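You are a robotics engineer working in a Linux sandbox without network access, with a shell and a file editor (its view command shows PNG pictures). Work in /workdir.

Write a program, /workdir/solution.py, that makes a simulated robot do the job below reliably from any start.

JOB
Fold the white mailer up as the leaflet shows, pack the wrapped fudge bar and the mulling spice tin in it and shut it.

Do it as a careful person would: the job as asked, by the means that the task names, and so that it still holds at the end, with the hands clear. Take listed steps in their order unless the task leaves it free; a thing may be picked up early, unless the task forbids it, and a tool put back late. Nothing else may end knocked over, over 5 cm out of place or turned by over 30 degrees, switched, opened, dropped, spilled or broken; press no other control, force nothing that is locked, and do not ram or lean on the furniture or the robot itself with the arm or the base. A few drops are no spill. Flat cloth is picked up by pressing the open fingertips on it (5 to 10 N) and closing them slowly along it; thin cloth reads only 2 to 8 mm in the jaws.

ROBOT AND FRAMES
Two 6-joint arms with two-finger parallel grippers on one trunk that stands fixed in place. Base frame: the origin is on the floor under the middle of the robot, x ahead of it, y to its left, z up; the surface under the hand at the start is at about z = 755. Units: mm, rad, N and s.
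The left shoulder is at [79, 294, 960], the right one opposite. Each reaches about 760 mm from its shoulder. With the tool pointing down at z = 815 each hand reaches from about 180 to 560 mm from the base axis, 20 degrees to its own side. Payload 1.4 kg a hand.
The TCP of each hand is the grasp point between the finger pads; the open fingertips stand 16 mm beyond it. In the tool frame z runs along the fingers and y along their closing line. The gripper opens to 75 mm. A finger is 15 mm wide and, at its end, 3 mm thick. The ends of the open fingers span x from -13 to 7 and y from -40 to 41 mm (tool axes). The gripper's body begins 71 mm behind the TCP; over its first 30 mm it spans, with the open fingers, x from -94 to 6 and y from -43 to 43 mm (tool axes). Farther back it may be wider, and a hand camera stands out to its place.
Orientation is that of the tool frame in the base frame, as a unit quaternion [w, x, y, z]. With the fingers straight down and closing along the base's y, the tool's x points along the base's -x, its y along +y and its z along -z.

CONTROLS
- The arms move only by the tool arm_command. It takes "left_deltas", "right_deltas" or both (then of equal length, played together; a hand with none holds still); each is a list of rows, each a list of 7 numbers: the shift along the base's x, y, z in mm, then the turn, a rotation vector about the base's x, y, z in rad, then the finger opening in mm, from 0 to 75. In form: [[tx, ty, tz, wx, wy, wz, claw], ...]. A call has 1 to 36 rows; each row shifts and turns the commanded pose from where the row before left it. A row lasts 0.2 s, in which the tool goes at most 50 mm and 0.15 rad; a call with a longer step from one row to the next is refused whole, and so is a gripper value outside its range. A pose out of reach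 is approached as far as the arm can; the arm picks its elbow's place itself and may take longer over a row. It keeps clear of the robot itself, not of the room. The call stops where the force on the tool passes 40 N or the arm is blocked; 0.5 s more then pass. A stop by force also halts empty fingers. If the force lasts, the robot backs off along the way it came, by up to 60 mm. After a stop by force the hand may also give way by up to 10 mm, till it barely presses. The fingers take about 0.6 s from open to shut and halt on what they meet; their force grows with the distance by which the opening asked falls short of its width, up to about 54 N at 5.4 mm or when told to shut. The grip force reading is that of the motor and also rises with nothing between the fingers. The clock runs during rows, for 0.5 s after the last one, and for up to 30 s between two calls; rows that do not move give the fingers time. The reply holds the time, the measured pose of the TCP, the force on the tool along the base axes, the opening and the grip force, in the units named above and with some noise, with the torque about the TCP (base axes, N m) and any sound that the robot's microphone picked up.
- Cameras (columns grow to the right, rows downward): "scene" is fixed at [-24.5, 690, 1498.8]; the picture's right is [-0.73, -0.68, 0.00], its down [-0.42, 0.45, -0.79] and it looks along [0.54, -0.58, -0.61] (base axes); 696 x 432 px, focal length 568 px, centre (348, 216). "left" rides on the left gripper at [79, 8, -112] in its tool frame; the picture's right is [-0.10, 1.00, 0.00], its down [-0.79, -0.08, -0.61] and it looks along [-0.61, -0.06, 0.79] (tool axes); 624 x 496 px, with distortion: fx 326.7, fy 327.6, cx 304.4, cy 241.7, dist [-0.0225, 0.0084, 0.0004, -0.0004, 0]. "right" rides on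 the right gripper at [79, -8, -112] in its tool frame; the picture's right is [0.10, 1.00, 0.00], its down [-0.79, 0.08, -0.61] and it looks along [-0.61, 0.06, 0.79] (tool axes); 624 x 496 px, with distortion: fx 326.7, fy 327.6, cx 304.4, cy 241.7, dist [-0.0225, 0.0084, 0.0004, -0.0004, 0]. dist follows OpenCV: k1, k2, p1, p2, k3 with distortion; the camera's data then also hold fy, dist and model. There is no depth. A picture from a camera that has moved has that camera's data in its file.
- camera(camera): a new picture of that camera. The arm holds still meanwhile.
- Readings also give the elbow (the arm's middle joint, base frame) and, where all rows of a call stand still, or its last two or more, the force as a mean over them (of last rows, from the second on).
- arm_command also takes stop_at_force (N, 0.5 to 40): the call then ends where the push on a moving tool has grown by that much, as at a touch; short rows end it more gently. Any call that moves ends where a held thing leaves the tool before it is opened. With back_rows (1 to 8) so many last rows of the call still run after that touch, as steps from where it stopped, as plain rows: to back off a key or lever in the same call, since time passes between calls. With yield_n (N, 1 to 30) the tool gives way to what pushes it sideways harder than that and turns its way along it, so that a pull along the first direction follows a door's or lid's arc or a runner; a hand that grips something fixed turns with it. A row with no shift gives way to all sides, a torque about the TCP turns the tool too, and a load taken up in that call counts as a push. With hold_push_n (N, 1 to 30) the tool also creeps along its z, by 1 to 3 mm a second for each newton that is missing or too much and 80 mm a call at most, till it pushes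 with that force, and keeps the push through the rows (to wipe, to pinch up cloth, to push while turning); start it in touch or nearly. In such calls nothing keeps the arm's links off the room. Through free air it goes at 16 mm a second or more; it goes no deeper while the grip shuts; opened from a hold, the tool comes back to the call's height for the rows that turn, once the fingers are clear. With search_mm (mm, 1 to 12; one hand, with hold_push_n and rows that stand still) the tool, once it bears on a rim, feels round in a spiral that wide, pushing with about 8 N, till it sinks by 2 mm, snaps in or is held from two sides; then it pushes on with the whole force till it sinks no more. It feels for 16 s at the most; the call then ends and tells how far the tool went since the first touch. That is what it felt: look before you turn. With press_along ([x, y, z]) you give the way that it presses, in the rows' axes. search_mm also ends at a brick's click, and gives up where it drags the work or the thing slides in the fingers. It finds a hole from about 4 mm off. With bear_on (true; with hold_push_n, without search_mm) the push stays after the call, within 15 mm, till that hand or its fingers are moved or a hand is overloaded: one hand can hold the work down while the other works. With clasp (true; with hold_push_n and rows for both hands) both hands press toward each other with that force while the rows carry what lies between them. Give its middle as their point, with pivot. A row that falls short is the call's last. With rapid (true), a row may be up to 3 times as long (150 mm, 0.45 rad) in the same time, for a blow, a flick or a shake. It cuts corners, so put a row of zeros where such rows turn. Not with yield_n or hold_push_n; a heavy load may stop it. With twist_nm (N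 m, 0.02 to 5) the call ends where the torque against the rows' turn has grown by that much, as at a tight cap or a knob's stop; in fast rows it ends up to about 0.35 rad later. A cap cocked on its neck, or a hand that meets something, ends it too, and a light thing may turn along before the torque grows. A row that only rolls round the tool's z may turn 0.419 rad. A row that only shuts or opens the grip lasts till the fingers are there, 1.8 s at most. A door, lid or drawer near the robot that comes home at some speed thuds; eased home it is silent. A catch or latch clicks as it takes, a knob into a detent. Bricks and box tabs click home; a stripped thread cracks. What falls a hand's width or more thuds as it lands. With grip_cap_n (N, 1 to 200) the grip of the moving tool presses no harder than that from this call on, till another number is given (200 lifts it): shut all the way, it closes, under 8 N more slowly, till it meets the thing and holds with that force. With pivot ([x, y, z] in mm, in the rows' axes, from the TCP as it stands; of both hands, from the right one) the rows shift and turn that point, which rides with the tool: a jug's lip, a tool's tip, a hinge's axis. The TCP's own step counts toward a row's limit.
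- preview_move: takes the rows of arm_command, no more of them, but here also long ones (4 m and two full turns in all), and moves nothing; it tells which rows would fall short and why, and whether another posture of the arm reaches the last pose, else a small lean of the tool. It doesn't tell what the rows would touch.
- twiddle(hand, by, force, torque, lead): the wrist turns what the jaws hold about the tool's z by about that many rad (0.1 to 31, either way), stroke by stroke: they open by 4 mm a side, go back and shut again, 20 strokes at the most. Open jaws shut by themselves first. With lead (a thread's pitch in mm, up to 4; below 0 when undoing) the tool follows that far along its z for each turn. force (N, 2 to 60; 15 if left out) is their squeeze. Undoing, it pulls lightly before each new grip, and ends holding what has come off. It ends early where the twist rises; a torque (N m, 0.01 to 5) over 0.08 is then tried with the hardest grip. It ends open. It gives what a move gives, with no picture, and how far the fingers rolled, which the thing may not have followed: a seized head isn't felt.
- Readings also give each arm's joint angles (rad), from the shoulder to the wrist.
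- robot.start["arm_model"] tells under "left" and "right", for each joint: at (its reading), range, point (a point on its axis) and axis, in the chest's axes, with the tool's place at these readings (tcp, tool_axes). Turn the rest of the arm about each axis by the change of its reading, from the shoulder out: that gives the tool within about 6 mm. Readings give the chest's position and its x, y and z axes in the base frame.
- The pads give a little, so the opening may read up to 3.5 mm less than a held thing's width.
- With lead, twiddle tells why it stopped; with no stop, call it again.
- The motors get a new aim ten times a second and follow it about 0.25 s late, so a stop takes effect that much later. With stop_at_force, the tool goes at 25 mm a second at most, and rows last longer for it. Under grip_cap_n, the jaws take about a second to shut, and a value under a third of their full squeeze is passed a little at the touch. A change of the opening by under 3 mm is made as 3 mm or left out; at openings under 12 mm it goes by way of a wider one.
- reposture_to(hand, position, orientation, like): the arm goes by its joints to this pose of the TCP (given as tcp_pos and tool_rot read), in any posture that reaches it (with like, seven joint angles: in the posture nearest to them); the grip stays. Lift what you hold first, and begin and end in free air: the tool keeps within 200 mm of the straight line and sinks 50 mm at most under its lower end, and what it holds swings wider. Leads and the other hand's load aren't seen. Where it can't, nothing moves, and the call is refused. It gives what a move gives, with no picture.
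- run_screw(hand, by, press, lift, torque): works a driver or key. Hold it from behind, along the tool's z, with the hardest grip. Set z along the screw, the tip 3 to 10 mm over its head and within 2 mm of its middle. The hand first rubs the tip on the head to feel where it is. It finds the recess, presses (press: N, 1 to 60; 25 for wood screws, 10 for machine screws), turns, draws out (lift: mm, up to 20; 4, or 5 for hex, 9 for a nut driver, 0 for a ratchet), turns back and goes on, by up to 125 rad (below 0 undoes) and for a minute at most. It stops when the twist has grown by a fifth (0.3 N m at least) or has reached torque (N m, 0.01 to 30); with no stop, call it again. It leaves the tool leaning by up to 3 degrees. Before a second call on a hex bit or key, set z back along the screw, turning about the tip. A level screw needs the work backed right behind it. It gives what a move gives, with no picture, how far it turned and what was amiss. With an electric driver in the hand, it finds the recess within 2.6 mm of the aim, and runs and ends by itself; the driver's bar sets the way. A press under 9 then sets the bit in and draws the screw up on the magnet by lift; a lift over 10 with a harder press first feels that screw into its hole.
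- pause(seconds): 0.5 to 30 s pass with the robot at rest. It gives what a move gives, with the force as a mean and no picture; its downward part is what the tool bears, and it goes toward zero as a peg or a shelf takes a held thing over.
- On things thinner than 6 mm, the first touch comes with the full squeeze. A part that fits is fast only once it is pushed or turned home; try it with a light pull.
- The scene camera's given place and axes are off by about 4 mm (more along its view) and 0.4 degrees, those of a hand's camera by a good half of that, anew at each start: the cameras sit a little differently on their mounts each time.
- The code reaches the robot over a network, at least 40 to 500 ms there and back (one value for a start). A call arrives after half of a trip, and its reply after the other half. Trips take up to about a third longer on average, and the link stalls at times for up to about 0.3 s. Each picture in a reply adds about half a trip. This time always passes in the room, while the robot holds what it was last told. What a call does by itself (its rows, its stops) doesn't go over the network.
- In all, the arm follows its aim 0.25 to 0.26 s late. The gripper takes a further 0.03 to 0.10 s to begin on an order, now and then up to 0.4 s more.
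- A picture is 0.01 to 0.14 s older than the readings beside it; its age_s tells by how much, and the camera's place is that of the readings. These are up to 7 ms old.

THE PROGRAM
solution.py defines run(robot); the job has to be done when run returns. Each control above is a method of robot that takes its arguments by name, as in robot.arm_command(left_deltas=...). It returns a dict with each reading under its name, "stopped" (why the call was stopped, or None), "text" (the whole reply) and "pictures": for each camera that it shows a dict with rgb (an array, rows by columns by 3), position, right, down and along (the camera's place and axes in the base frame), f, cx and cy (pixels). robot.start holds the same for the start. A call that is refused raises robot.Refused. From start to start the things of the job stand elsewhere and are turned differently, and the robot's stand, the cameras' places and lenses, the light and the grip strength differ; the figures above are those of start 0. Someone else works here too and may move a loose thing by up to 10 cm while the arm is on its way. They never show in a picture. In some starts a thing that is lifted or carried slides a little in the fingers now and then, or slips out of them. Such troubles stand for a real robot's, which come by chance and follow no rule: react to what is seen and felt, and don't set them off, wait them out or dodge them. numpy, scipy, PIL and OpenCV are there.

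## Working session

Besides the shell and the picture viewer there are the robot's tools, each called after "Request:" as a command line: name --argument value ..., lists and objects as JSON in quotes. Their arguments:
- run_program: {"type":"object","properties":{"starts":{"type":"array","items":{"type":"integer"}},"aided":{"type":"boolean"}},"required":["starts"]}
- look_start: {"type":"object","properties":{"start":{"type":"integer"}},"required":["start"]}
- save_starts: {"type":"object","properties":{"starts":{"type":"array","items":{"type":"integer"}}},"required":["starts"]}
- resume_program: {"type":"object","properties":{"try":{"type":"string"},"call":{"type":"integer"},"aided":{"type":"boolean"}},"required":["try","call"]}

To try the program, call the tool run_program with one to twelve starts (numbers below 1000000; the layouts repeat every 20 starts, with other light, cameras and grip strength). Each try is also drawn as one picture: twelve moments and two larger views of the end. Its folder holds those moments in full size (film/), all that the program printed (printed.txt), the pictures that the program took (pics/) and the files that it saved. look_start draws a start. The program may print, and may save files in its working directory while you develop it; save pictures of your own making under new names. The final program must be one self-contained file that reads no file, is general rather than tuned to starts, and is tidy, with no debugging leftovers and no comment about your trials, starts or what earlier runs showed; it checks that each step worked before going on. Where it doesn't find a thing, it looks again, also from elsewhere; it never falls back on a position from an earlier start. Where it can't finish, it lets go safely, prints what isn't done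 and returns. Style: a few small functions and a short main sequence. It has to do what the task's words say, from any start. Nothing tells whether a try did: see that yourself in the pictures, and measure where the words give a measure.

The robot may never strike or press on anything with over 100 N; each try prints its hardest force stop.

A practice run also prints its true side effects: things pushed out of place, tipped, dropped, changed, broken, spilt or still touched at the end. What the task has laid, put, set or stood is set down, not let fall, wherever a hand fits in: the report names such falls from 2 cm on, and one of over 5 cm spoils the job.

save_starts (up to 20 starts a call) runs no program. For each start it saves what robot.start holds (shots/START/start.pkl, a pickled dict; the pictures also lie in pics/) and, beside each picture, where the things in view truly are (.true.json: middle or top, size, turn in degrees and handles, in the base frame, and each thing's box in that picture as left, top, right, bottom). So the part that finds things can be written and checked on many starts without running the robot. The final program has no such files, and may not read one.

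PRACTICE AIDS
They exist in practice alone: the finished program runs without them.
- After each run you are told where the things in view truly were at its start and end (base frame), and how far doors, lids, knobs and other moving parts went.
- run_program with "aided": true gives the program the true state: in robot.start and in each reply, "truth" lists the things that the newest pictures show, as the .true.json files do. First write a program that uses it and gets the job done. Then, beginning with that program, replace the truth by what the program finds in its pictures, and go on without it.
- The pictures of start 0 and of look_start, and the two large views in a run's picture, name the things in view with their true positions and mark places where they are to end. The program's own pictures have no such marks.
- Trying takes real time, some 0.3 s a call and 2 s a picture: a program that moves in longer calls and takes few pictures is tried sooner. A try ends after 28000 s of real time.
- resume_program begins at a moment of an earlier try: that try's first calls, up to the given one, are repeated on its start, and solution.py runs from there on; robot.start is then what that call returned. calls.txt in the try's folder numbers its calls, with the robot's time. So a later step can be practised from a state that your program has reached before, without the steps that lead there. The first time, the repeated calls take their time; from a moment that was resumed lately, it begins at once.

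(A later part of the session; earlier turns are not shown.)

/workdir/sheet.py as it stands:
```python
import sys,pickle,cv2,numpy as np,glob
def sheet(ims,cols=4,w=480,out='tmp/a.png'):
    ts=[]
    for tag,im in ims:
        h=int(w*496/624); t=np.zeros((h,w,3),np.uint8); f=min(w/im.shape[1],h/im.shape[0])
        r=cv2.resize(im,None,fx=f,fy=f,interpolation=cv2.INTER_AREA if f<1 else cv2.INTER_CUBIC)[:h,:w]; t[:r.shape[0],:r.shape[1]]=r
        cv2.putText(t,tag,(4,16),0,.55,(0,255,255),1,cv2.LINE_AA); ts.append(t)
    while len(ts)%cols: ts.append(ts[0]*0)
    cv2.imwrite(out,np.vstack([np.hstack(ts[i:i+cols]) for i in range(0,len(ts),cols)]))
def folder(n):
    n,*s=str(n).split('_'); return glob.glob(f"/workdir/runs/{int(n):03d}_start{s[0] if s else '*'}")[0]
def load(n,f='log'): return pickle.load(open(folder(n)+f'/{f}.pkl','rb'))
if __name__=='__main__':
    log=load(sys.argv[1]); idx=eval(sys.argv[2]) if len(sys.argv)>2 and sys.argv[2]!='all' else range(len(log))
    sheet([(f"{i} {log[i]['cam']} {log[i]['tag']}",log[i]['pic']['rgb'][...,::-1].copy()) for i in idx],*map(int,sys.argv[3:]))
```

```bash
cd /workdir; cat src/b_bench.py
```

```text
# ---------------------------------------------------------------- moving and looking

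WORK_PLACE = shift(385, 0, TABLE)
FREE_GRIP = 200


class At(NamedTuple):
    """A waypoint: the fingertips' pose, the force that they exert, their opening and their torque (N mm)."""
    pose: np.ndarray
    force: tuple = (0, 0, 0)
    grip: float = None
    torque: tuple = (0, 0, 0)


class Bench:
    """Both arms, and what is known of the mailer: its place in the room and the angles of its creases."""

    def __init__(self, robot):
        self.robot = robot
        self.arms = {s: Arm(s, robot.start) for s in SIDES}
        self.mailer = self.first_place = WORK_PLACE
        self.angles = dict.fromkeys(PANELS, 0.0)
        self.last_seen = {}
        self.clicks = 0

    def tips(self, s):
        return inv(self.mailer) @ self.arms[s].tool(self.arms[s].q) @ TIP

    def aim(self, s):
        return inv(self.mailer) @ self.arms[s].tool(self.arms[s].wanted) @ TIP

    def trail(self, s):
        return (self.aim(s) - self.tips(s))[:3, 3]

    def check_hold(self, s):
        require(np.linalg.norm(self.trail(s)) < 25, f'the {SIDES[s]} hand has slipped off the mailer')

    def within_reach(self, s, pose):
        """A pose to look from, drawn as far toward the arm's shoulder as it has to be."""
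        for _ in range(10):
            with suppress(Stuck):
                self.arms[s].joints_for(shift(12, -s * 12) @ self.mailer @ pose, self.arms[s].q)
                break
            pose = shift(-10, s * 12) @ pose
        return pose

    def go(self, s, *path, **options):
        self.move({s: path}, **options)

    def move(self, paths, step=30, **options):
        """Take the hands through their waypoints (or bare poses) together, by at most step in a row."""
        aims = {s: [(self.mailer @ self.aim(s), self.arms[s].push, self.arms[s].grip)] for s in paths}
        for k in range(max(map(len, paths.values()))):
            legs = {s: (aims[s][-1], self.in_room(path[k], aims[s][-1][2]) if k < len(path) else aims[s][-1])
                    for s, path in paths.items()}
            n = max(row_count(*leg, step) for leg in legs.values())
            for s, ((A, a, _), (B, b, grip)) in legs.items():
                aims[s] += [(blend(A, B, f), a + f * (b - a), grip) for f in np.arange(1, n + 1) / n]
        self.play({s: rows[1:] for s, rows in aims.items()}, **options)

    def steer(self, paths, limit=5, holder=None):
        """Take the hands through their waypoints two at a time, and push the harder the more they are held back.
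        paths maps a hand to its waypoints and to the axes along which it makes up for that.
        It stops if the holder, a hand that leans on the mailer, slips off."""
        extra = {s: np.zeros(3) for s in paths}
        for k in range(0, len(paths[LEFT][0]), 2):
            self.move({s: [at._replace(force=at.force + extra[s]) for at in path[k:k + 2]]
                       for s, (path, _) in paths.items()}, step=6)
            if holder:
                self.check_hold(holder)
            for s, (_, axes) in paths.items():
                extra[s] = np.clip(extra[s] + 0.2 * self.trail(s) * axes, -limit, limit)

    def in_room(self, at, grip):
        at = at if isinstance(at, At) else At(at)
        push = vec(at.force, at.torque) @ self.mailer[:3, :3].T
        return self.mailer @ at.pose, push, grip if at.grip is None else at.grip

    def play(self, aims, **options):
        """Send the aims as rows. Card that gives way between the fingers stops both arms early: go on from there."""
        arms = {s: copy.copy(self.arms[s]) for s in aims}
        rows = {arm.name + '_deltas': [arm.row(*aim) for aim in aims[s][:36]] for s, arm in arms.items()}
        reply = self.robot.arm_command(**rows, **options)
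        self.arms.update(arms)
        self.hear(reply)
        stop, done = reply['stopped'], 36
        idle = {s: [(self.mailer @ self.aim(s), arm.push, arm.grip)] for s, arm in self.arms.items() if s not in aims}
        for s, arm in self.arms.items():
            if stop or s in aims and 'out of reach' in reply['text']:
                arm.restart()
        if stop:
            require('left the tool' in stop, stop)
            if idle:
                self.play(idle)
            done = min(int(re.search(r'row (\d+)', stop)[1]), max(map(len, aims.values())) - 1)
        rest = {s: rows[done:] for s, rows in aims.items()}
        if all(rest.values()):
            self.play(rest, **options)

    def hear(self, reply):
        for arm in self.arms.values():
            arm.read(reply)
        self.clicks += sum(sounds.count('click') for sounds in re.findall(r'heard: (.*)', reply['text']))

    def grip(self, s, width, cap=FREE_GRIP, rows=3):
        """Open or shut the fingers where they are."""
        self.play({s: [(self.mailer @ self.aim(s), self.arms[s].push, width)] * rows}, grip_cap_n=cap)

    def wait(self, seconds):
        self.hear(self.robot.pause(seconds=seconds))

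    def settle(self, s):
        """In free air, make up for what is left of the joints' friction."""
        for _ in range(2):
            if np.linalg.norm(self.trail(s)) > 1.2:
                self.arms[s].learn_lag()
                self.go(s, self.aim(s))

    def look(self, camera):
        """A picture from a hand's camera, or with camera None from the fixed one; the hands are masked in it."""
        name = SIDES.get(camera, 'scene')
        view = View(self.robot.camera(camera=name)['pictures'][name])
        if camera:
            arm = self.arms[camera]
            arm.q = arm.solve(view.pose @ inv(CAMERA_MOUNT[camera]), arm.q)
            view.pose = arm.tool(arm.q) @ arm.mount
        for s, arm in self.arms.items():
            for hull in arm.hand_parts():
                view.hide(apply(inv(view.pose), hull), 5 if s == camera else 8)
        return view

    def sight(self, s, loose, shapes=({},)):
        """Measure the mailer's place and its loose creases (name: low, high) with a hand's camera; gives the picture.
        Each of the shapes tells angles that it may have in place of the known ones."""
        view, arm = self.look(s), self.arms[s]
        camera, angles = locate(view, self.mailer, [{**self.angles, **shape} for shape in shapes], loose)
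        seen, tips = view.pose @ inv(camera), (self.mailer @ self.tips(s))[:3, 3]
        R = rz(yaw_of(seen))
        x, y, z = tips - R @ apply(inv(seen), tips)
        self.mailer, self.angles, arm.bias = rigid(R, (x, y, TABLE)), angles, arm.bias + (0, 0, TABLE - z)
        view.pose = self.mailer @ camera
        return view

    def approach(self, s, at, loose={}, shapes=({},)):
        """Go to a waypoint and look from there, once more if the mailer turns out to lie elsewhere."""
        for _ in range(3):
            expected = self.mailer
            self.go(s, at)
            view = self.sight(s, loose, shapes)
            if distance(self.mailer, expected) < 15:
                return view
        raise Stuck('the mailer does not stay in place')


def row_count(start, end, step):
    (A, a, _), (B, b, _) = start, end
    needs = distance(A, B) / step, np.linalg.norm(turn_of(B @ inv(A))) / 6.3, np.linalg.norm(b[0] - a[0]) / 3
    return int(np.ceil(max(*needs, 0.5)))


def outlook(b, s):
    """A hand's place of rest: clear of the mailer however it is folded, and with all of it in view."""
    if b.angles[part(s, 'outer')] > 80:
        return At(hand(s, (-10, 150, 190), -90, 30), grip=0)
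    return At(b.within_reach(s, hand(s, (-10, 215, 205), -90, 17)), grip=75)


def park(b, *hands):
    b.move({s: [outlook(b, s)] for s in hands}, step=45)


def survey(b, s, loose={}, shapes=({},)):
    """Look at the mailer from the hand's place of rest, and if that fails from nearer the robot."""
    try:
        return b.approach(s, outlook(b, s), loose, shapes)
    except Stuck:
        view = b.approach(s, At(hand(s, (-70, 140, 200), -65, 15), grip=75), loose, shapes)
        park(b, s)
        return view


def let_go(b):
    """Open both hands a little, draw them back the way they point and park them."""
    for s in sorted(SIDES, key=lambda s: b.arms[s].push[0, 2], reverse=True):
        with suppress(Stuck, b.robot.Refused):
            pose = b.tips(s)
            if pose[2, 3] < 170:
                b.go(s, *[At(pose, grip=min(75, b.arms[s].width + 12))] * 3, grip_cap_n=FREE_GRIP)
                b.go(s, withdrawn(pose, 70), step=10)
        with suppress(Stuck, b.robot.Refused):
            park(b, s)


# ---------------------------------------------------------------- finding the mailer

def calibrate(b, sightings):
    """Fit the arms' errors and the mailer's place to camera poses seen against the blank; gives the typical miss."""
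    guess = b.mailer

    def misses(x):
        b.mailer, out = shift(*30 * x[18:20]) @ guess @ rigid(rz(30 * x[20])), [x]
        for arm, errors in zip(b.arms.values(), x[:18].reshape(2, 9)):
            arm.offsets, arm.bias = errors[:6] * JOINT_ERROR, errors[6:] * 7
        for s, q, camera in sightings:
            told, seen = b.arms[s].tool(q) @ TIP, b.mailer @ camera @ inv(b.arms[s].mount) @ TIP
            out += [(seen - told)[:3, 3], turn_of(seen @ inv(told)) / 0.35]
        return np.concatenate(out)
    x = least_squares(misses, np.zeros(21), loss='soft_l1', f_scale=1.5).x
    return np.sqrt(np.mean(misses(x)[21:] ** 2))


def sight_blank(b, s, pose, first):
    """The joint readings at a pose over the flat blank, and the camera's true pose there."""
    b.go(s, At(b.within_reach(s, pose), grip=75), step=45)
    b.settle(s)
    view, arm = b.look(s), b.arms[s]
    if first:
        arm.mount = fit_mount(view, arm)
    return s, arm.q, locate(view, b.mailer, [b.angles], {}, doubt=3)[0]


def find_mailer(b):
    """Find the flat blank, and learn from views of it how far the arms' readings are off."""
    for camera in (None, LEFT, RIGHT):
        view = b.look(camera)
        support, pose = search_place(view, inv(WORK_PLACE) @ view.pose, b.angles, 200)
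        if support > 60:
            break
    require(support > 60, 'the flat mailer is not in sight')
    b.mailer = view.pose @ inv(pose)
    park(b, LEFT, RIGHT)
    sightings = []
    for s in SIDES:
        poses = (hand(s, (-50, 40, 95), -25, 12), hand(s, (40, 60, 50), -20, 10, -25), hand(s, (0, 110, 70), -80, 15),
                 hand(s, (-20, 150, 60), -90, 30))
        for pose in poses:
            sightings.append(sight_blank(b, s, pose, pose is poses[0]))
            require(calibrate(b, sightings) < 3, 'the views of the mailer do not agree')
        park(b, s)
    b.first_place = b.mailer
```

```bash
cd /workdir; sed -n 312,418p src/c_steps.py; ls runs | tail -12; cat runs/085_start247/printed.txt; cat tmp/ps.py
```

```text
    b.settle(s)
    b.go(-s, holder, about(vec(0, -s * 88, 0), rx(s * 9)) @ holder, step=6)
    b.go(s, hand(s, (0, 212, 19), roll=-52), rolling(s, 15).pose, step=10)
    b.go(-s, holder, At(holder, down(8)), step=6)
    for totals in (range(25, 170, 10), range(170, 250, 10)):
        b.go(s, *[rolling(s, total) for total in totals], step=10)


def gather_side(b, s):
    """Roll a flap that has sprung half open: one fingertip sets the outer wall upright, the other swings down."""
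    def at(y, z, roll=-55, grip=75, force=0):
        return At(hand(s, (0, y, z), 0, 30, roll) @ shift(y=-s * grip / 2), (0, -s * force, 0), grip)
    b.go(s, at(225, 90), at(210, 24))
    b.settle(s)
    b.go(s, at(145, 24), at(118, 32, force=1), at(88, 40, -52, 72, 3.5), step=8)
    b.go(s, at(88, 42, -32, 52, 3), at(89, 38, -10, 44, 2), rolling(s, 240), step=5)


def seat_tabs(b, s):
    """Squeeze the double wall shut while lifting it, then stroke it down till both its tabs have clicked home."""
    def at(z, y=85.3, force=0, grip=None):
        return At(hand(s, (0, y, z), 0, 30), down(force), grip)
    holder = At(b.aim(-s), down(8))
    b.go(s, at(32, 82, grip=30), at(36, 84, grip=22), step=2)
    for squeeze in (5, 8, 4, 10, 6):
        try:
            b.go(s, *[at(36, grip=15)] * 2, at(41), *[at(43, grip=0)] * 3, step=2, grip_cap_n=FREE_GRIP)
            if not 6.5 < b.arms[s].width < 20:
                break
            b.go(s, *[at(40)] * 3, grip_cap_n=squeeze)
            b.go(s, at(26, force=4 + 1.5 * squeeze), step=2)
        except Stuck:
            b.go(-s, holder)  # a jolt has stopped both arms, and the holding one has lost its push
        if b.clicks >= 2:
            break
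    clear = at(28, grip=np.clip(b.arms[s].width + 21, 30, 75))
    b.go(s, *[clear] * 4, at(100), hand(s, (-30, 130, 150), -40, 30), grip_cap_n=FREE_GRIP)


def lock_side(b, s):
    """A side wall is locked once both its tabs have been heard to click."""
    outer, top = part(s, 'outer'), part(s, 'top')
    flat, curled, half_open = side_wall(s, 0, 0, 0), side_wall(s, 30, 33, 25), side_wall(s, 51, 45, 66)
    if b.clicks < 2:
        survey(b, -s, WALLS)
        if b.angles['back'] < 83:
            with holding_lid(b, -s, 7):
                b.wait(2)
            survey(b, -s, WALLS)
        with holding_front(b, -s):
            survey(b, s, {**WALLS, outer: (0, 92)}, (flat, curled, half_open) if b.angles[top] > 15 else (flat,))
            roll = gather_side if min(b.angles[outer], b.angles[top]) > 15 else roll_side
            b.angles.update(half_open)
            roll(b, s)
            seat_tabs(b, s)
    require(b.clicks >= 2, f'the {SIDES[s]} side wall does not lock')
    b.angles.update({**side_wall(s), part(s, 'front ear'): 90, part(s, 'back ear'): 90}, front=88, back=89)
    b.clicks = 0


# ---------------------------------------------------------------- packing

PLAY = {'front': (87, 90), 'lid': (-3, 4)}


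def level(pose):
    return rigid(rz(yaw_of(pose)), pose[:3, 3])


def corners(item, pose):
    return apply(pose, [(i * item.size[0] / 2, j * item.size[1] / 2, 0) for i in SIDES for j in SIDES])[:, :2].T


def look_inside(b, item):
    """The item's pose in the room if it lies in the mailer, and whether it leaves room for the rest there."""
    s = item.side
    view = b.approach(s, At(hand(s, (-20, 70, 130), -90, 15), grip=75), PLAY)
    pose = spot(view, item, b.mailer @ shift(z=CARD), 60)
    park(b, s)
    if pose is None:
        return None, False
    x, y = corners(item, inv(b.mailer) @ pose)
    return pose, x.min() > -49 and x.max() < 58 and (s * y).min() > -1 and (s * y).max() < 75


def look_on_table(b, item, x, y):
    s = item.side
    b.go(s, At(inv(b.mailer) @ hand(s, (x, y, TABLE + 180), pitch=10), grip=0), step=45)
    return spot(b.look(s), item, shift(x + 60, s * y, TABLE), 230)


def search(b, item):
    """The item's pose in the room. Look near where it was last seen first, then from the other places."""
    places = [(450, 330), (350, 330), (280, 260), (440, 440)]
    if item in b.last_seen:
        places.sort(key=lambda place: distance(shift(place[0] + 40, item.side * place[1], TABLE), b.last_seen[item]))
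    for place in places:
        pose = look_on_table(b, item, *place)
        if pose is not None:
            b.last_seen[item] = pose
            return pose
    raise Stuck(f'the {item.name} is not in sight')


def draw_nearer(b, item, pose):
    """Slide the item, which lies at a pose in the room, toward the shoulder under the fingertips."""
    s = item.side
083_start213
084_start213
085_start244
085_start245
085_start246
085_start247
085_start248
085_start249
085_start250
085_start251
085_start252
085_start253
Trouble: the front wall does not stand
Trouble: the left hand cannot reach [516. 186. 969.]
Trouble: the left hand cannot reach [516. 185. 969.]
Trouble: the left hand cannot reach [517. 185. 971.]
Trouble: the left hand cannot reach [517. 184. 971.]
Trouble: the left hand cannot reach [517. 184. 971.]
Not done: fold the front wall up; fold the back wall up; fold the left front ear in; fold the right front ear in; fold the left back ear in; fold the right back ear in; lock the left side wall; lock the right side wall; pack the fudge bar; pack the spice tin; fold the tuck flap; fold the left wing; fold the right wing; shut the lid
import sys,glob,cv2,json,numpy as np; sys.path.insert(0,'/workdir')
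import sheet
def pics(run): return sorted(glob.glob(sheet.folder(run)+'/pics/*.png'),key=lambda p:int(p.split('/')[-1].split('_')[0]))
if sys.argv[1]=='inside':
    ims=[]
    for d in sorted(glob.glob(f'/workdir/runs/{int(sys.argv[2]):03d}_start*')):
        run=sys.argv[2]+'_'+d.split('start')[-1]
        ps=[p for p in pics(run) if 'right' in p.split('/')[-1]]
        # the last picture from the right hand that looks steeply into the box
        c=[p for p in ps if (lambda j: abs(j['position'][1]+150)<45 and j['position'][2]<1030 and abs(j['position'][0]-365)<50)(json.load(open(p[:-3]+'json')))]
        ims.append((run+' '+c[-1].split('/')[-1],cv2.imread(c[-1])))
    sheet.sheet(ims,5,380,'/workdir/tmp/a.png')
else:
    lo,hi=int(sys.argv[2]),int(sys.argv[3])
    sheet.sheet([(p.split('/')[-1],cv2.imread(p)) for p in pics(sys.argv[1]) if lo<=int(p.split('/')[-1].split('_')[0])<=hi],int(sys.argv[4]),int(sys.argv[5]),'/workdir/tmp/b.png')
```

```bash
cd /workdir; ls runs/085_start247/pics | tr '\n' ' '; sed -n 150,235p runs/085_start247/calls.txt | cut -c1-170; python3 tmp/ps.py 085_247 150 235 4 420; ls runs/085_start247/film
```

```text
000_left.json 000_left.png 000_right.json 000_right.png 000_scene.json 000_scene.png 001_scene.json 001_scene.png 006_left.json 006_left.png 011_left.json 011_left.png 016_left.json 016_left.png 019_left.json 019_left.png 023_right.json 023_right.png 028_right.json 028_right.png 033_right.json 033_right.png 038_right.json 038_right.png 042_left.json 042_left.png 046_right.json 046_right.png 050_left.json 050_left.png 053_left.json 053_left.png 061_left.json 061_left.png 065_left.json 065_left.png 084_left.json 084_left.png 100_left.json 100_left.png 103_left.json 103_left.png 106_left.json 106_left.png 113_left.json 113_left.png 116_left.json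 116_left.png 133_left.json 133_left.png 136_left.json 136_left.png 143_left.json 143_left.png 146_left.json 146_left.png 162_left.json 162_left.png 184_left.json 184_left.png 187_left.json 187_left.png 192_left.json 192_left.png 213_left.json 213_left.png 215_left.json 215_left.png 219_left.json 219_left.png 222_left.json 222_left.png 225_left.json 225_left.png 228_left.json 228_left.png 150 263.7 s arm_command
151 264.5 s arm_command
152 264.7 s camera
153 272.1 s arm_command
154 272.2 s camera
155 274.9 s arm_command
156 275.7 s arm_command
157 277.2 s arm_command
158 278.1 s arm_command
159 278.2 s camera
160 279.9 s arm_command
161 282.1 s arm_command
162 284.8 s arm_command
163 288.2 s arm_command
164 289.1 s arm_command
165 289.9 s arm_command
166 291.5 s arm_command
167 294.0 s arm_command
168 296.2 s arm_command
169 298.5 s arm_command
170 300.7 s arm_command
171 302.0 s arm_command
172 312.6 s pause
173 316.4 s arm_command
174 319.0 s arm_command
175 321.8 s arm_command
176 323.2 s arm_command
177 324.1 s arm_command
178 324.3 s camera
179 328.1 s arm_command
180 328.2 s camera
181 330.3 s arm_command
182 331.2 s arm_command
183 331.4 s camera
184 333.2 s arm_command
185 334.2 s arm_command
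186 334.3 s camera
187 336.1 s arm_command
188 337.1 s arm_command
189 337.2 s camera
190 339.0 s arm_command
191 340.0 s arm_command
192 340.1 s camera
193 341.9 s arm_command
00_0s.png
01_17s.png
02_38s.png
03_58s.png
04_81s.png
05_100s.png
06_130s.png
07_154s.png
08_191s.png
09_228s.png
10_288s.png
11_342s.png
```

View /workdir/tmp/b.png

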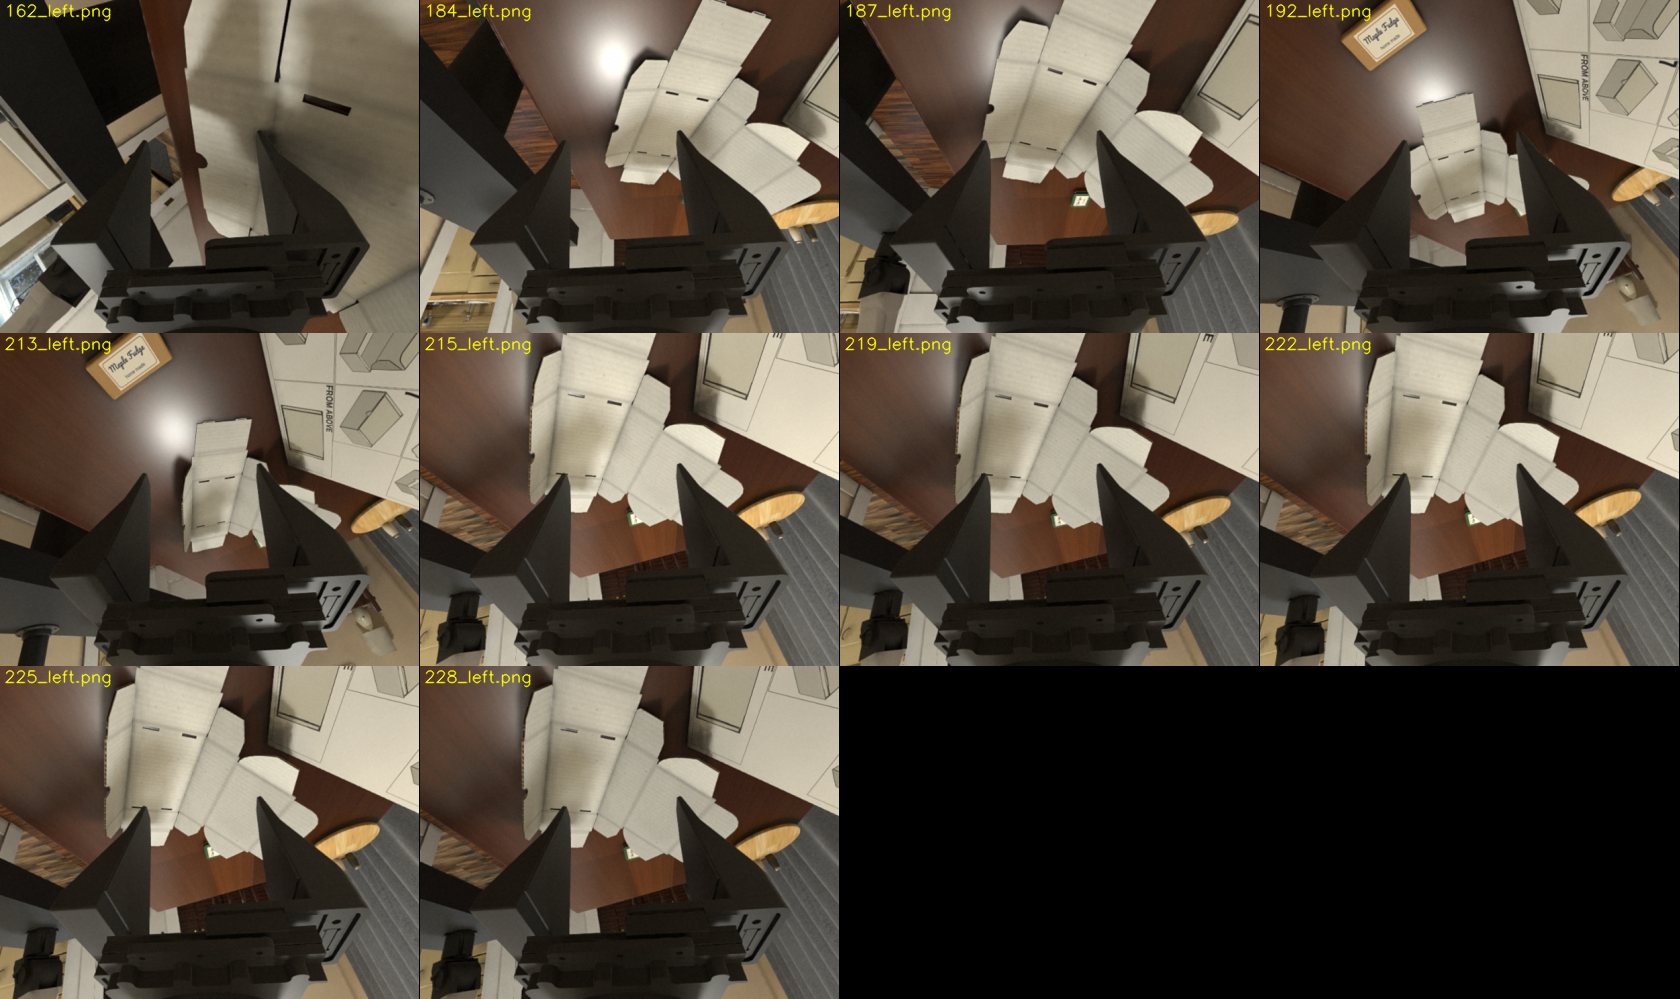

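```bash
cd /workdir; cat fake.py; grep -n "class Arm" -A125 src/a_base.py
```

```text
"""Kinematic dry run of sol.py: reach, joint margins, clearances (development only)."""
import sys,pickle,json,inspect; sys.path.insert(0,'/workdir')
import sol
from sol import *
from dev import things
np.set_printoptions(precision=0,suppress=True,linewidth=200)
class R:
    Refused=RuntimeError
    def __init__(s,n): s.start=pickle.load(open(f'/workdir/shots/{n}/start.pkl','rb'))
def where():
    f=[x for x in inspect.stack() if x.filename.endswith('sol.py') and x.function not in('go','move','play','grip','approach','park','survey','steer')]
    return f'{f[0].function}:{f[0].lineno}' if f else '?'
class F(Bench):
    def play(b,aims,**o):
        w=where(); rec=[]
        for k in range(len(next(iter(aims.values())))):
            for s in aims:
                a=b.arms[s]; a.row(*aims[s][k]); a.q=a.wanted; a.width=max(a.grip,2 if a.grip==0 else 0)
                if w.split(':')[0] in('pick','carry_in','clear_work_place') and a.grip==0 and (o.get('grip_cap_n')==5 or b.held[s]): a.width=47; b.held[s]=True
                if w.startswith('seat') and a.grip==0: a.width=9
                if a.grip>0: b.held[s]=False
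            rec.append({s:(b.tips(s),b.arms[s].width,np.degrees(np.minimum(b.arms[s].loaded-b.arms[s].limits[:,0],b.arms[s].limits[:,1]-b.arms[s].loaded)),b.arms[s].q) for s in SIDES})
        b.log.append((w,list(aims),rec,dict(b.angles),b.mailer))
        if w.startswith('seat'): b.clicks=2
        if w.startswith('drag') and o=={} and len(aims)==2: b.dragged=1
    def wait(b,t):
        pass
    def settle(b,s): pass
    def look(b,c): return None
    def sight(b,s,loose,shapes=0):
        if loose=={'lid':(20,92)}: b.angles.update(shapes[0])
        pass
def dry(n,off=None):
    T={}
    for c in('scene','left','right'):
        for t in things(json.load(open(f'/workdir/shots/{n}/pics/000_{c}.true.json'))): T[t['name']]=t
    b=F(R(n)); b.log=[]; b.held={1:False,-1:False}; b.relaxed=False
    b.mailer=shift(*T['white mailer']['centre'][:2],TABLE)
    pos={it:rigid(rz(T[k]['yaw']),(*T[k]['centre'][:2],TABLE)) if k in T else rigid(rz(90),(580,-200,TABLE)) for it,k in((FUDGE,'wrapped fudge bar'),(TIN,'mulling spice tin'))}
    looks=[]
    def spot(view,item,middle,span,spread=None):
        if spread is not None: return None
        if span==60: looks.append(item); return b.mailer@shift(3,item.side*30,3) if looks.count(item)>1 else None
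        return b.last_seen.get(item,pos[item])
    sol.spot=spot; sol.calibrate=lambda *a:0; sol.ear_angle=lambda v,m,a,n:a[n]
    M=b.mailer; b.home=M[:3,3]
    sol.search_place=lambda v,c,a,s:(100,inv(M)); 
    class V: pose=np.eye(4)
    b.look=lambda c:V
    def sb(b,s,pose,first): b.go(s,At(b.within_reach(s,pose),grip=75),step=45)
    sol.sight_blank=sb
    for what,step in STEPS:
        try: step(b)
        except Stuck as e: print(n,'STUCK',what,e,[f'{x.function}:{x.lineno}' for x in inspect.trace() if x.filename.endswith('sol.py')][:2]); let_go(b)
    return b
if __name__=='__main__':
    for n in map(int,sys.argv[2:]):
        b=dry(n); print('start',n,'calls',len(b.log),'rows',sum(len(l[2]) for l in b.log)); seen={}
        for w,ss,rec,A,M in b.log:
            for s in ss:
                m=np.min([r[s][2] for r in rec],0)
                if m.min()<5: seen[w,s]=min(seen.get((w,s),(99,)),(round(m.min()),f'J{m.argmin()+1}'))
        print('  limits',*[f'{w}{"LR"[s<0]} {j}:{m}' for (w,s),(m,j) in seen.items()],sep='; ')
138:class Arm:
139-    """One arm: its kinematics, the errors of its readings and the pose that it was last told."""
140-
141-    def __init__(self, s, start):
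142-        self.name = SIDES[s]
143-        model, chest = start['arm_model'][self.name], vec(*start['chest position'])
144-        self.home = np.array(model['at'])[JOINTS]
145-        self.limits = np.array(model['range'])[JOINTS]
146-        self.points = np.array(model['point'])[JOINTS] + chest
147-        self.axes = unit(np.array(model['axis'])[JOINTS])
148-        self.rest = rigid(Rotation.from_matrix(np.array(model['tool_axes']).T).as_matrix(), model['tcp'] + chest)
149-        self.offsets, self.bias = np.zeros(6), np.zeros(3)
150-        self.mount, self.lag = CAMERA_MOUNT[s], np.zeros(6)
151-        self.read(start)
152-        self.grip = self.width
153-        self.restart()
154-        self.stopped = False
155-
156-    def read(self, reply):
157-        w, *xyz = reply[self.name + '_tool_rot']
158-        self.reading = rigid(Rotation.from_quat([*xyz, w]).as_matrix(), reply[self.name + '_tcp_pos'])
159-        self.q = self.solve(self.reading, np.array(reply[self.name + '_joint angles'])[JOINTS])
160-        self.width = reply[self.name + '_width']
161-
162-    def restart(self):
163-        """After a stop, the robot takes the measured pose as its command."""
164-        self.told, self.push, self.stopped = self.reading, np.zeros((2, 3)), True
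165-        self.wanted, self.loaded, self.way = self.q, self.q, np.zeros(6)
166-
167-    def chain(self, q):
168-        T, points, axes = np.eye(4), [], []
169-        for point, axis, angle in zip(self.points, self.axes, np.degrees(q - self.home)):
170-            points.append(apply(T, point))
171-            axes.append(T[:3, :3] @ axis)
172-            T = T @ about(point, turn(axis * angle))
173-        return T @ self.rest, np.array(points), np.array(axes)
174-
175-    def solve(self, goal, q):
176-        for _ in range(40):
177-            T, points, axes = self.chain(q)
178-            miss = np.r_[(goal - T)[:3, 3], 200 * np.radians(turn_of(goal @ inv(T)))]
179-            if np.abs(miss).max() < 0.03:
180-                return q
181-            J = np.vstack([np.cross(axes, T[:3, 3] - points).T, 200 * axes.T])
182-            step = np.linalg.solve(J.T @ J + 30 * np.eye(6), J.T @ miss)
183-            q = np.clip(q + step * min(1, 0.3 / np.abs(step).max()), *(self.limits + [-0.3, 0.3]).T)
184-        raise Stuck(f'the {self.name} hand cannot reach {goal[:3, 3].round()}')
185-
186-    def tool(self, q):
187-        """Where the tool truly is at these joint readings."""
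188-        return shift(*self.bias) @ self.chain(q + self.offsets)[0]
189-
190-    def joints_for(self, tips, q):
191-        return self.solve(shift(*-self.bias) @ tips @ inv(TIP), q + self.offsets) - self.offsets
192-
193-    def row(self, tips, push, grip):
194-        """The next row. It leads the soft joints by their friction and by as much as the push bends them."""
195-        self.wanted, self.push, self.grip = self.joints_for(tips, self.wanted), push, grip
196-        T, points, axes = self.chain(self.wanted)
197-        torques = np.cross(axes, (T @ TIP)[:3, 3] - points) @ push[0] + axes @ push[1]
198-        loaded = self.wanted + torques / JOINT_STIFFNESS
199-        travel, self.loaded = loaded - self.loaded, loaded
200-        self.way = np.where(np.abs(travel) > 4e-4, np.sign(travel), self.way)
201-        self.lag = self.lag * np.exp(-np.abs(travel) / 0.5)
202-        T = self.chain(np.clip(loaded + self.way * JOINT_FRICTION + self.lag, *(self.limits + [0.02, -0.02]).T))[0]
203-        step, spin = (T - self.told)[:3, 3], turn_of(T @ inv(self.told))
204-        step, spin = step / max(1, np.linalg.norm(step) / 49), spin / max(1, np.linalg.norm(spin) / 8.5)
205-        self.told = rigid(turn(spin) @ self.told[:3, :3], self.told[:3, 3] + step)
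206-        return [*step.tolist(), *np.radians(spin).tolist(), float(grip)]
207-
208-    def learn_lag(self):
209-        """Put what is missing in free air down to the joints, or after a stop to the command that the robot took."""
210-        if self.stopped:
211-            wanted, self.stopped = self.chain(self.wanted)[0], False
212-            self.told = rigid((self.reading @ inv(wanted) @ self.told)[:3, :3],
213-                              (self.told + self.reading - wanted)[:3, 3])
214-        else:
215-            miss = self.wanted - self.q
216-            way = np.where(np.abs(miss) > 1e-3, np.sign(miss), self.way)
217-            self.lag, self.way = np.clip(self.lag + np.where(way == self.way, 0.8, 0.4) * miss, -0.015, 0.015), way
218-
219-    def hand_parts(self):
220-        fingers = [part * (1, s, 1) + (0, s * self.width / 2, 0) for s in SIDES for part in FINGER_PARTS]
221-        load = [LOAD] if self.grip == 0 and self.width > 30 else []
222-        return [apply(self.tool(self.q), part) for part in fingers + [HAND_BODY] + load]
223-
224-
225-# ---------------------------------------------------------------- pictures
226-
227-IMAGE_WEIGHT = 0.3
228-
229-
230-class View:
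231-    """One picture, with its lens and the pose of its camera. Its methods take points in the camera's frame.
232-
233-    An edge is a point on a border, with two neighbours: one outward, where it is mostly darker, and one along it."""
234-
235-    def __init__(self, picture):
236-        self.rgb = picture['rgb']
237-        axes = np.column_stack([picture['right'], picture['down'], picture['along']])
238-        self.pose = rigid(Rotation.from_matrix(axes).as_matrix(), picture['position'])
239-        self.focal = vec(picture['f'], picture.get('fy', picture['f']))
240-        self.centre = vec(picture['cx'], picture['cy'])
241-        self.dist = picture.get('dist', (0, 0))
242-        self.smooth = cv2.GaussianBlur(self.rgb.astype('f4'), (0, 0), 0.6)
243-        self.hidden = np.ones(self.rgb.shape[:2], 'u1')
244-        self.hidden[2:-2, 2:-2] = 0
245-
246-    def project(self, P):
247-        xy = P[..., :2] / np.maximum(P[..., 2:], 5)
248-        r = np.minimum((xy ** 2).sum(-1, keepdims=True), 2)
249-        return self.centre + self.focal * xy * (1 + r * (self.dist[0] + r * self.dist[1]))
250-
251-    def hide(self, P, margin):
252-        if P[:, 2].max() > 5:
253-            hull = cv2.convexHull(np.clip(self.project(P), -5000, 5000).astype('i4'))
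254-            cv2.fillConvexPoly(self.hidden, hull, 1)
255-            cv2.polylines(self.hidden, [hull], True, 1, 2 * margin)
256-
257-    def trace(self, edges):
258-        """The pixels of edges, and their normals toward the dark side."""
259-        uv, outward, onward = self.project(edges).transpose(1, 0, 2)
260-        normal = unit(onward - uv)[:, ::-1] * (1, -1)
261-        return uv, normal * np.sign(np.sum(normal * (outward - uv), 1, keepdims=True))
262-
263-    def steps(self, edges, reach, rising):
```

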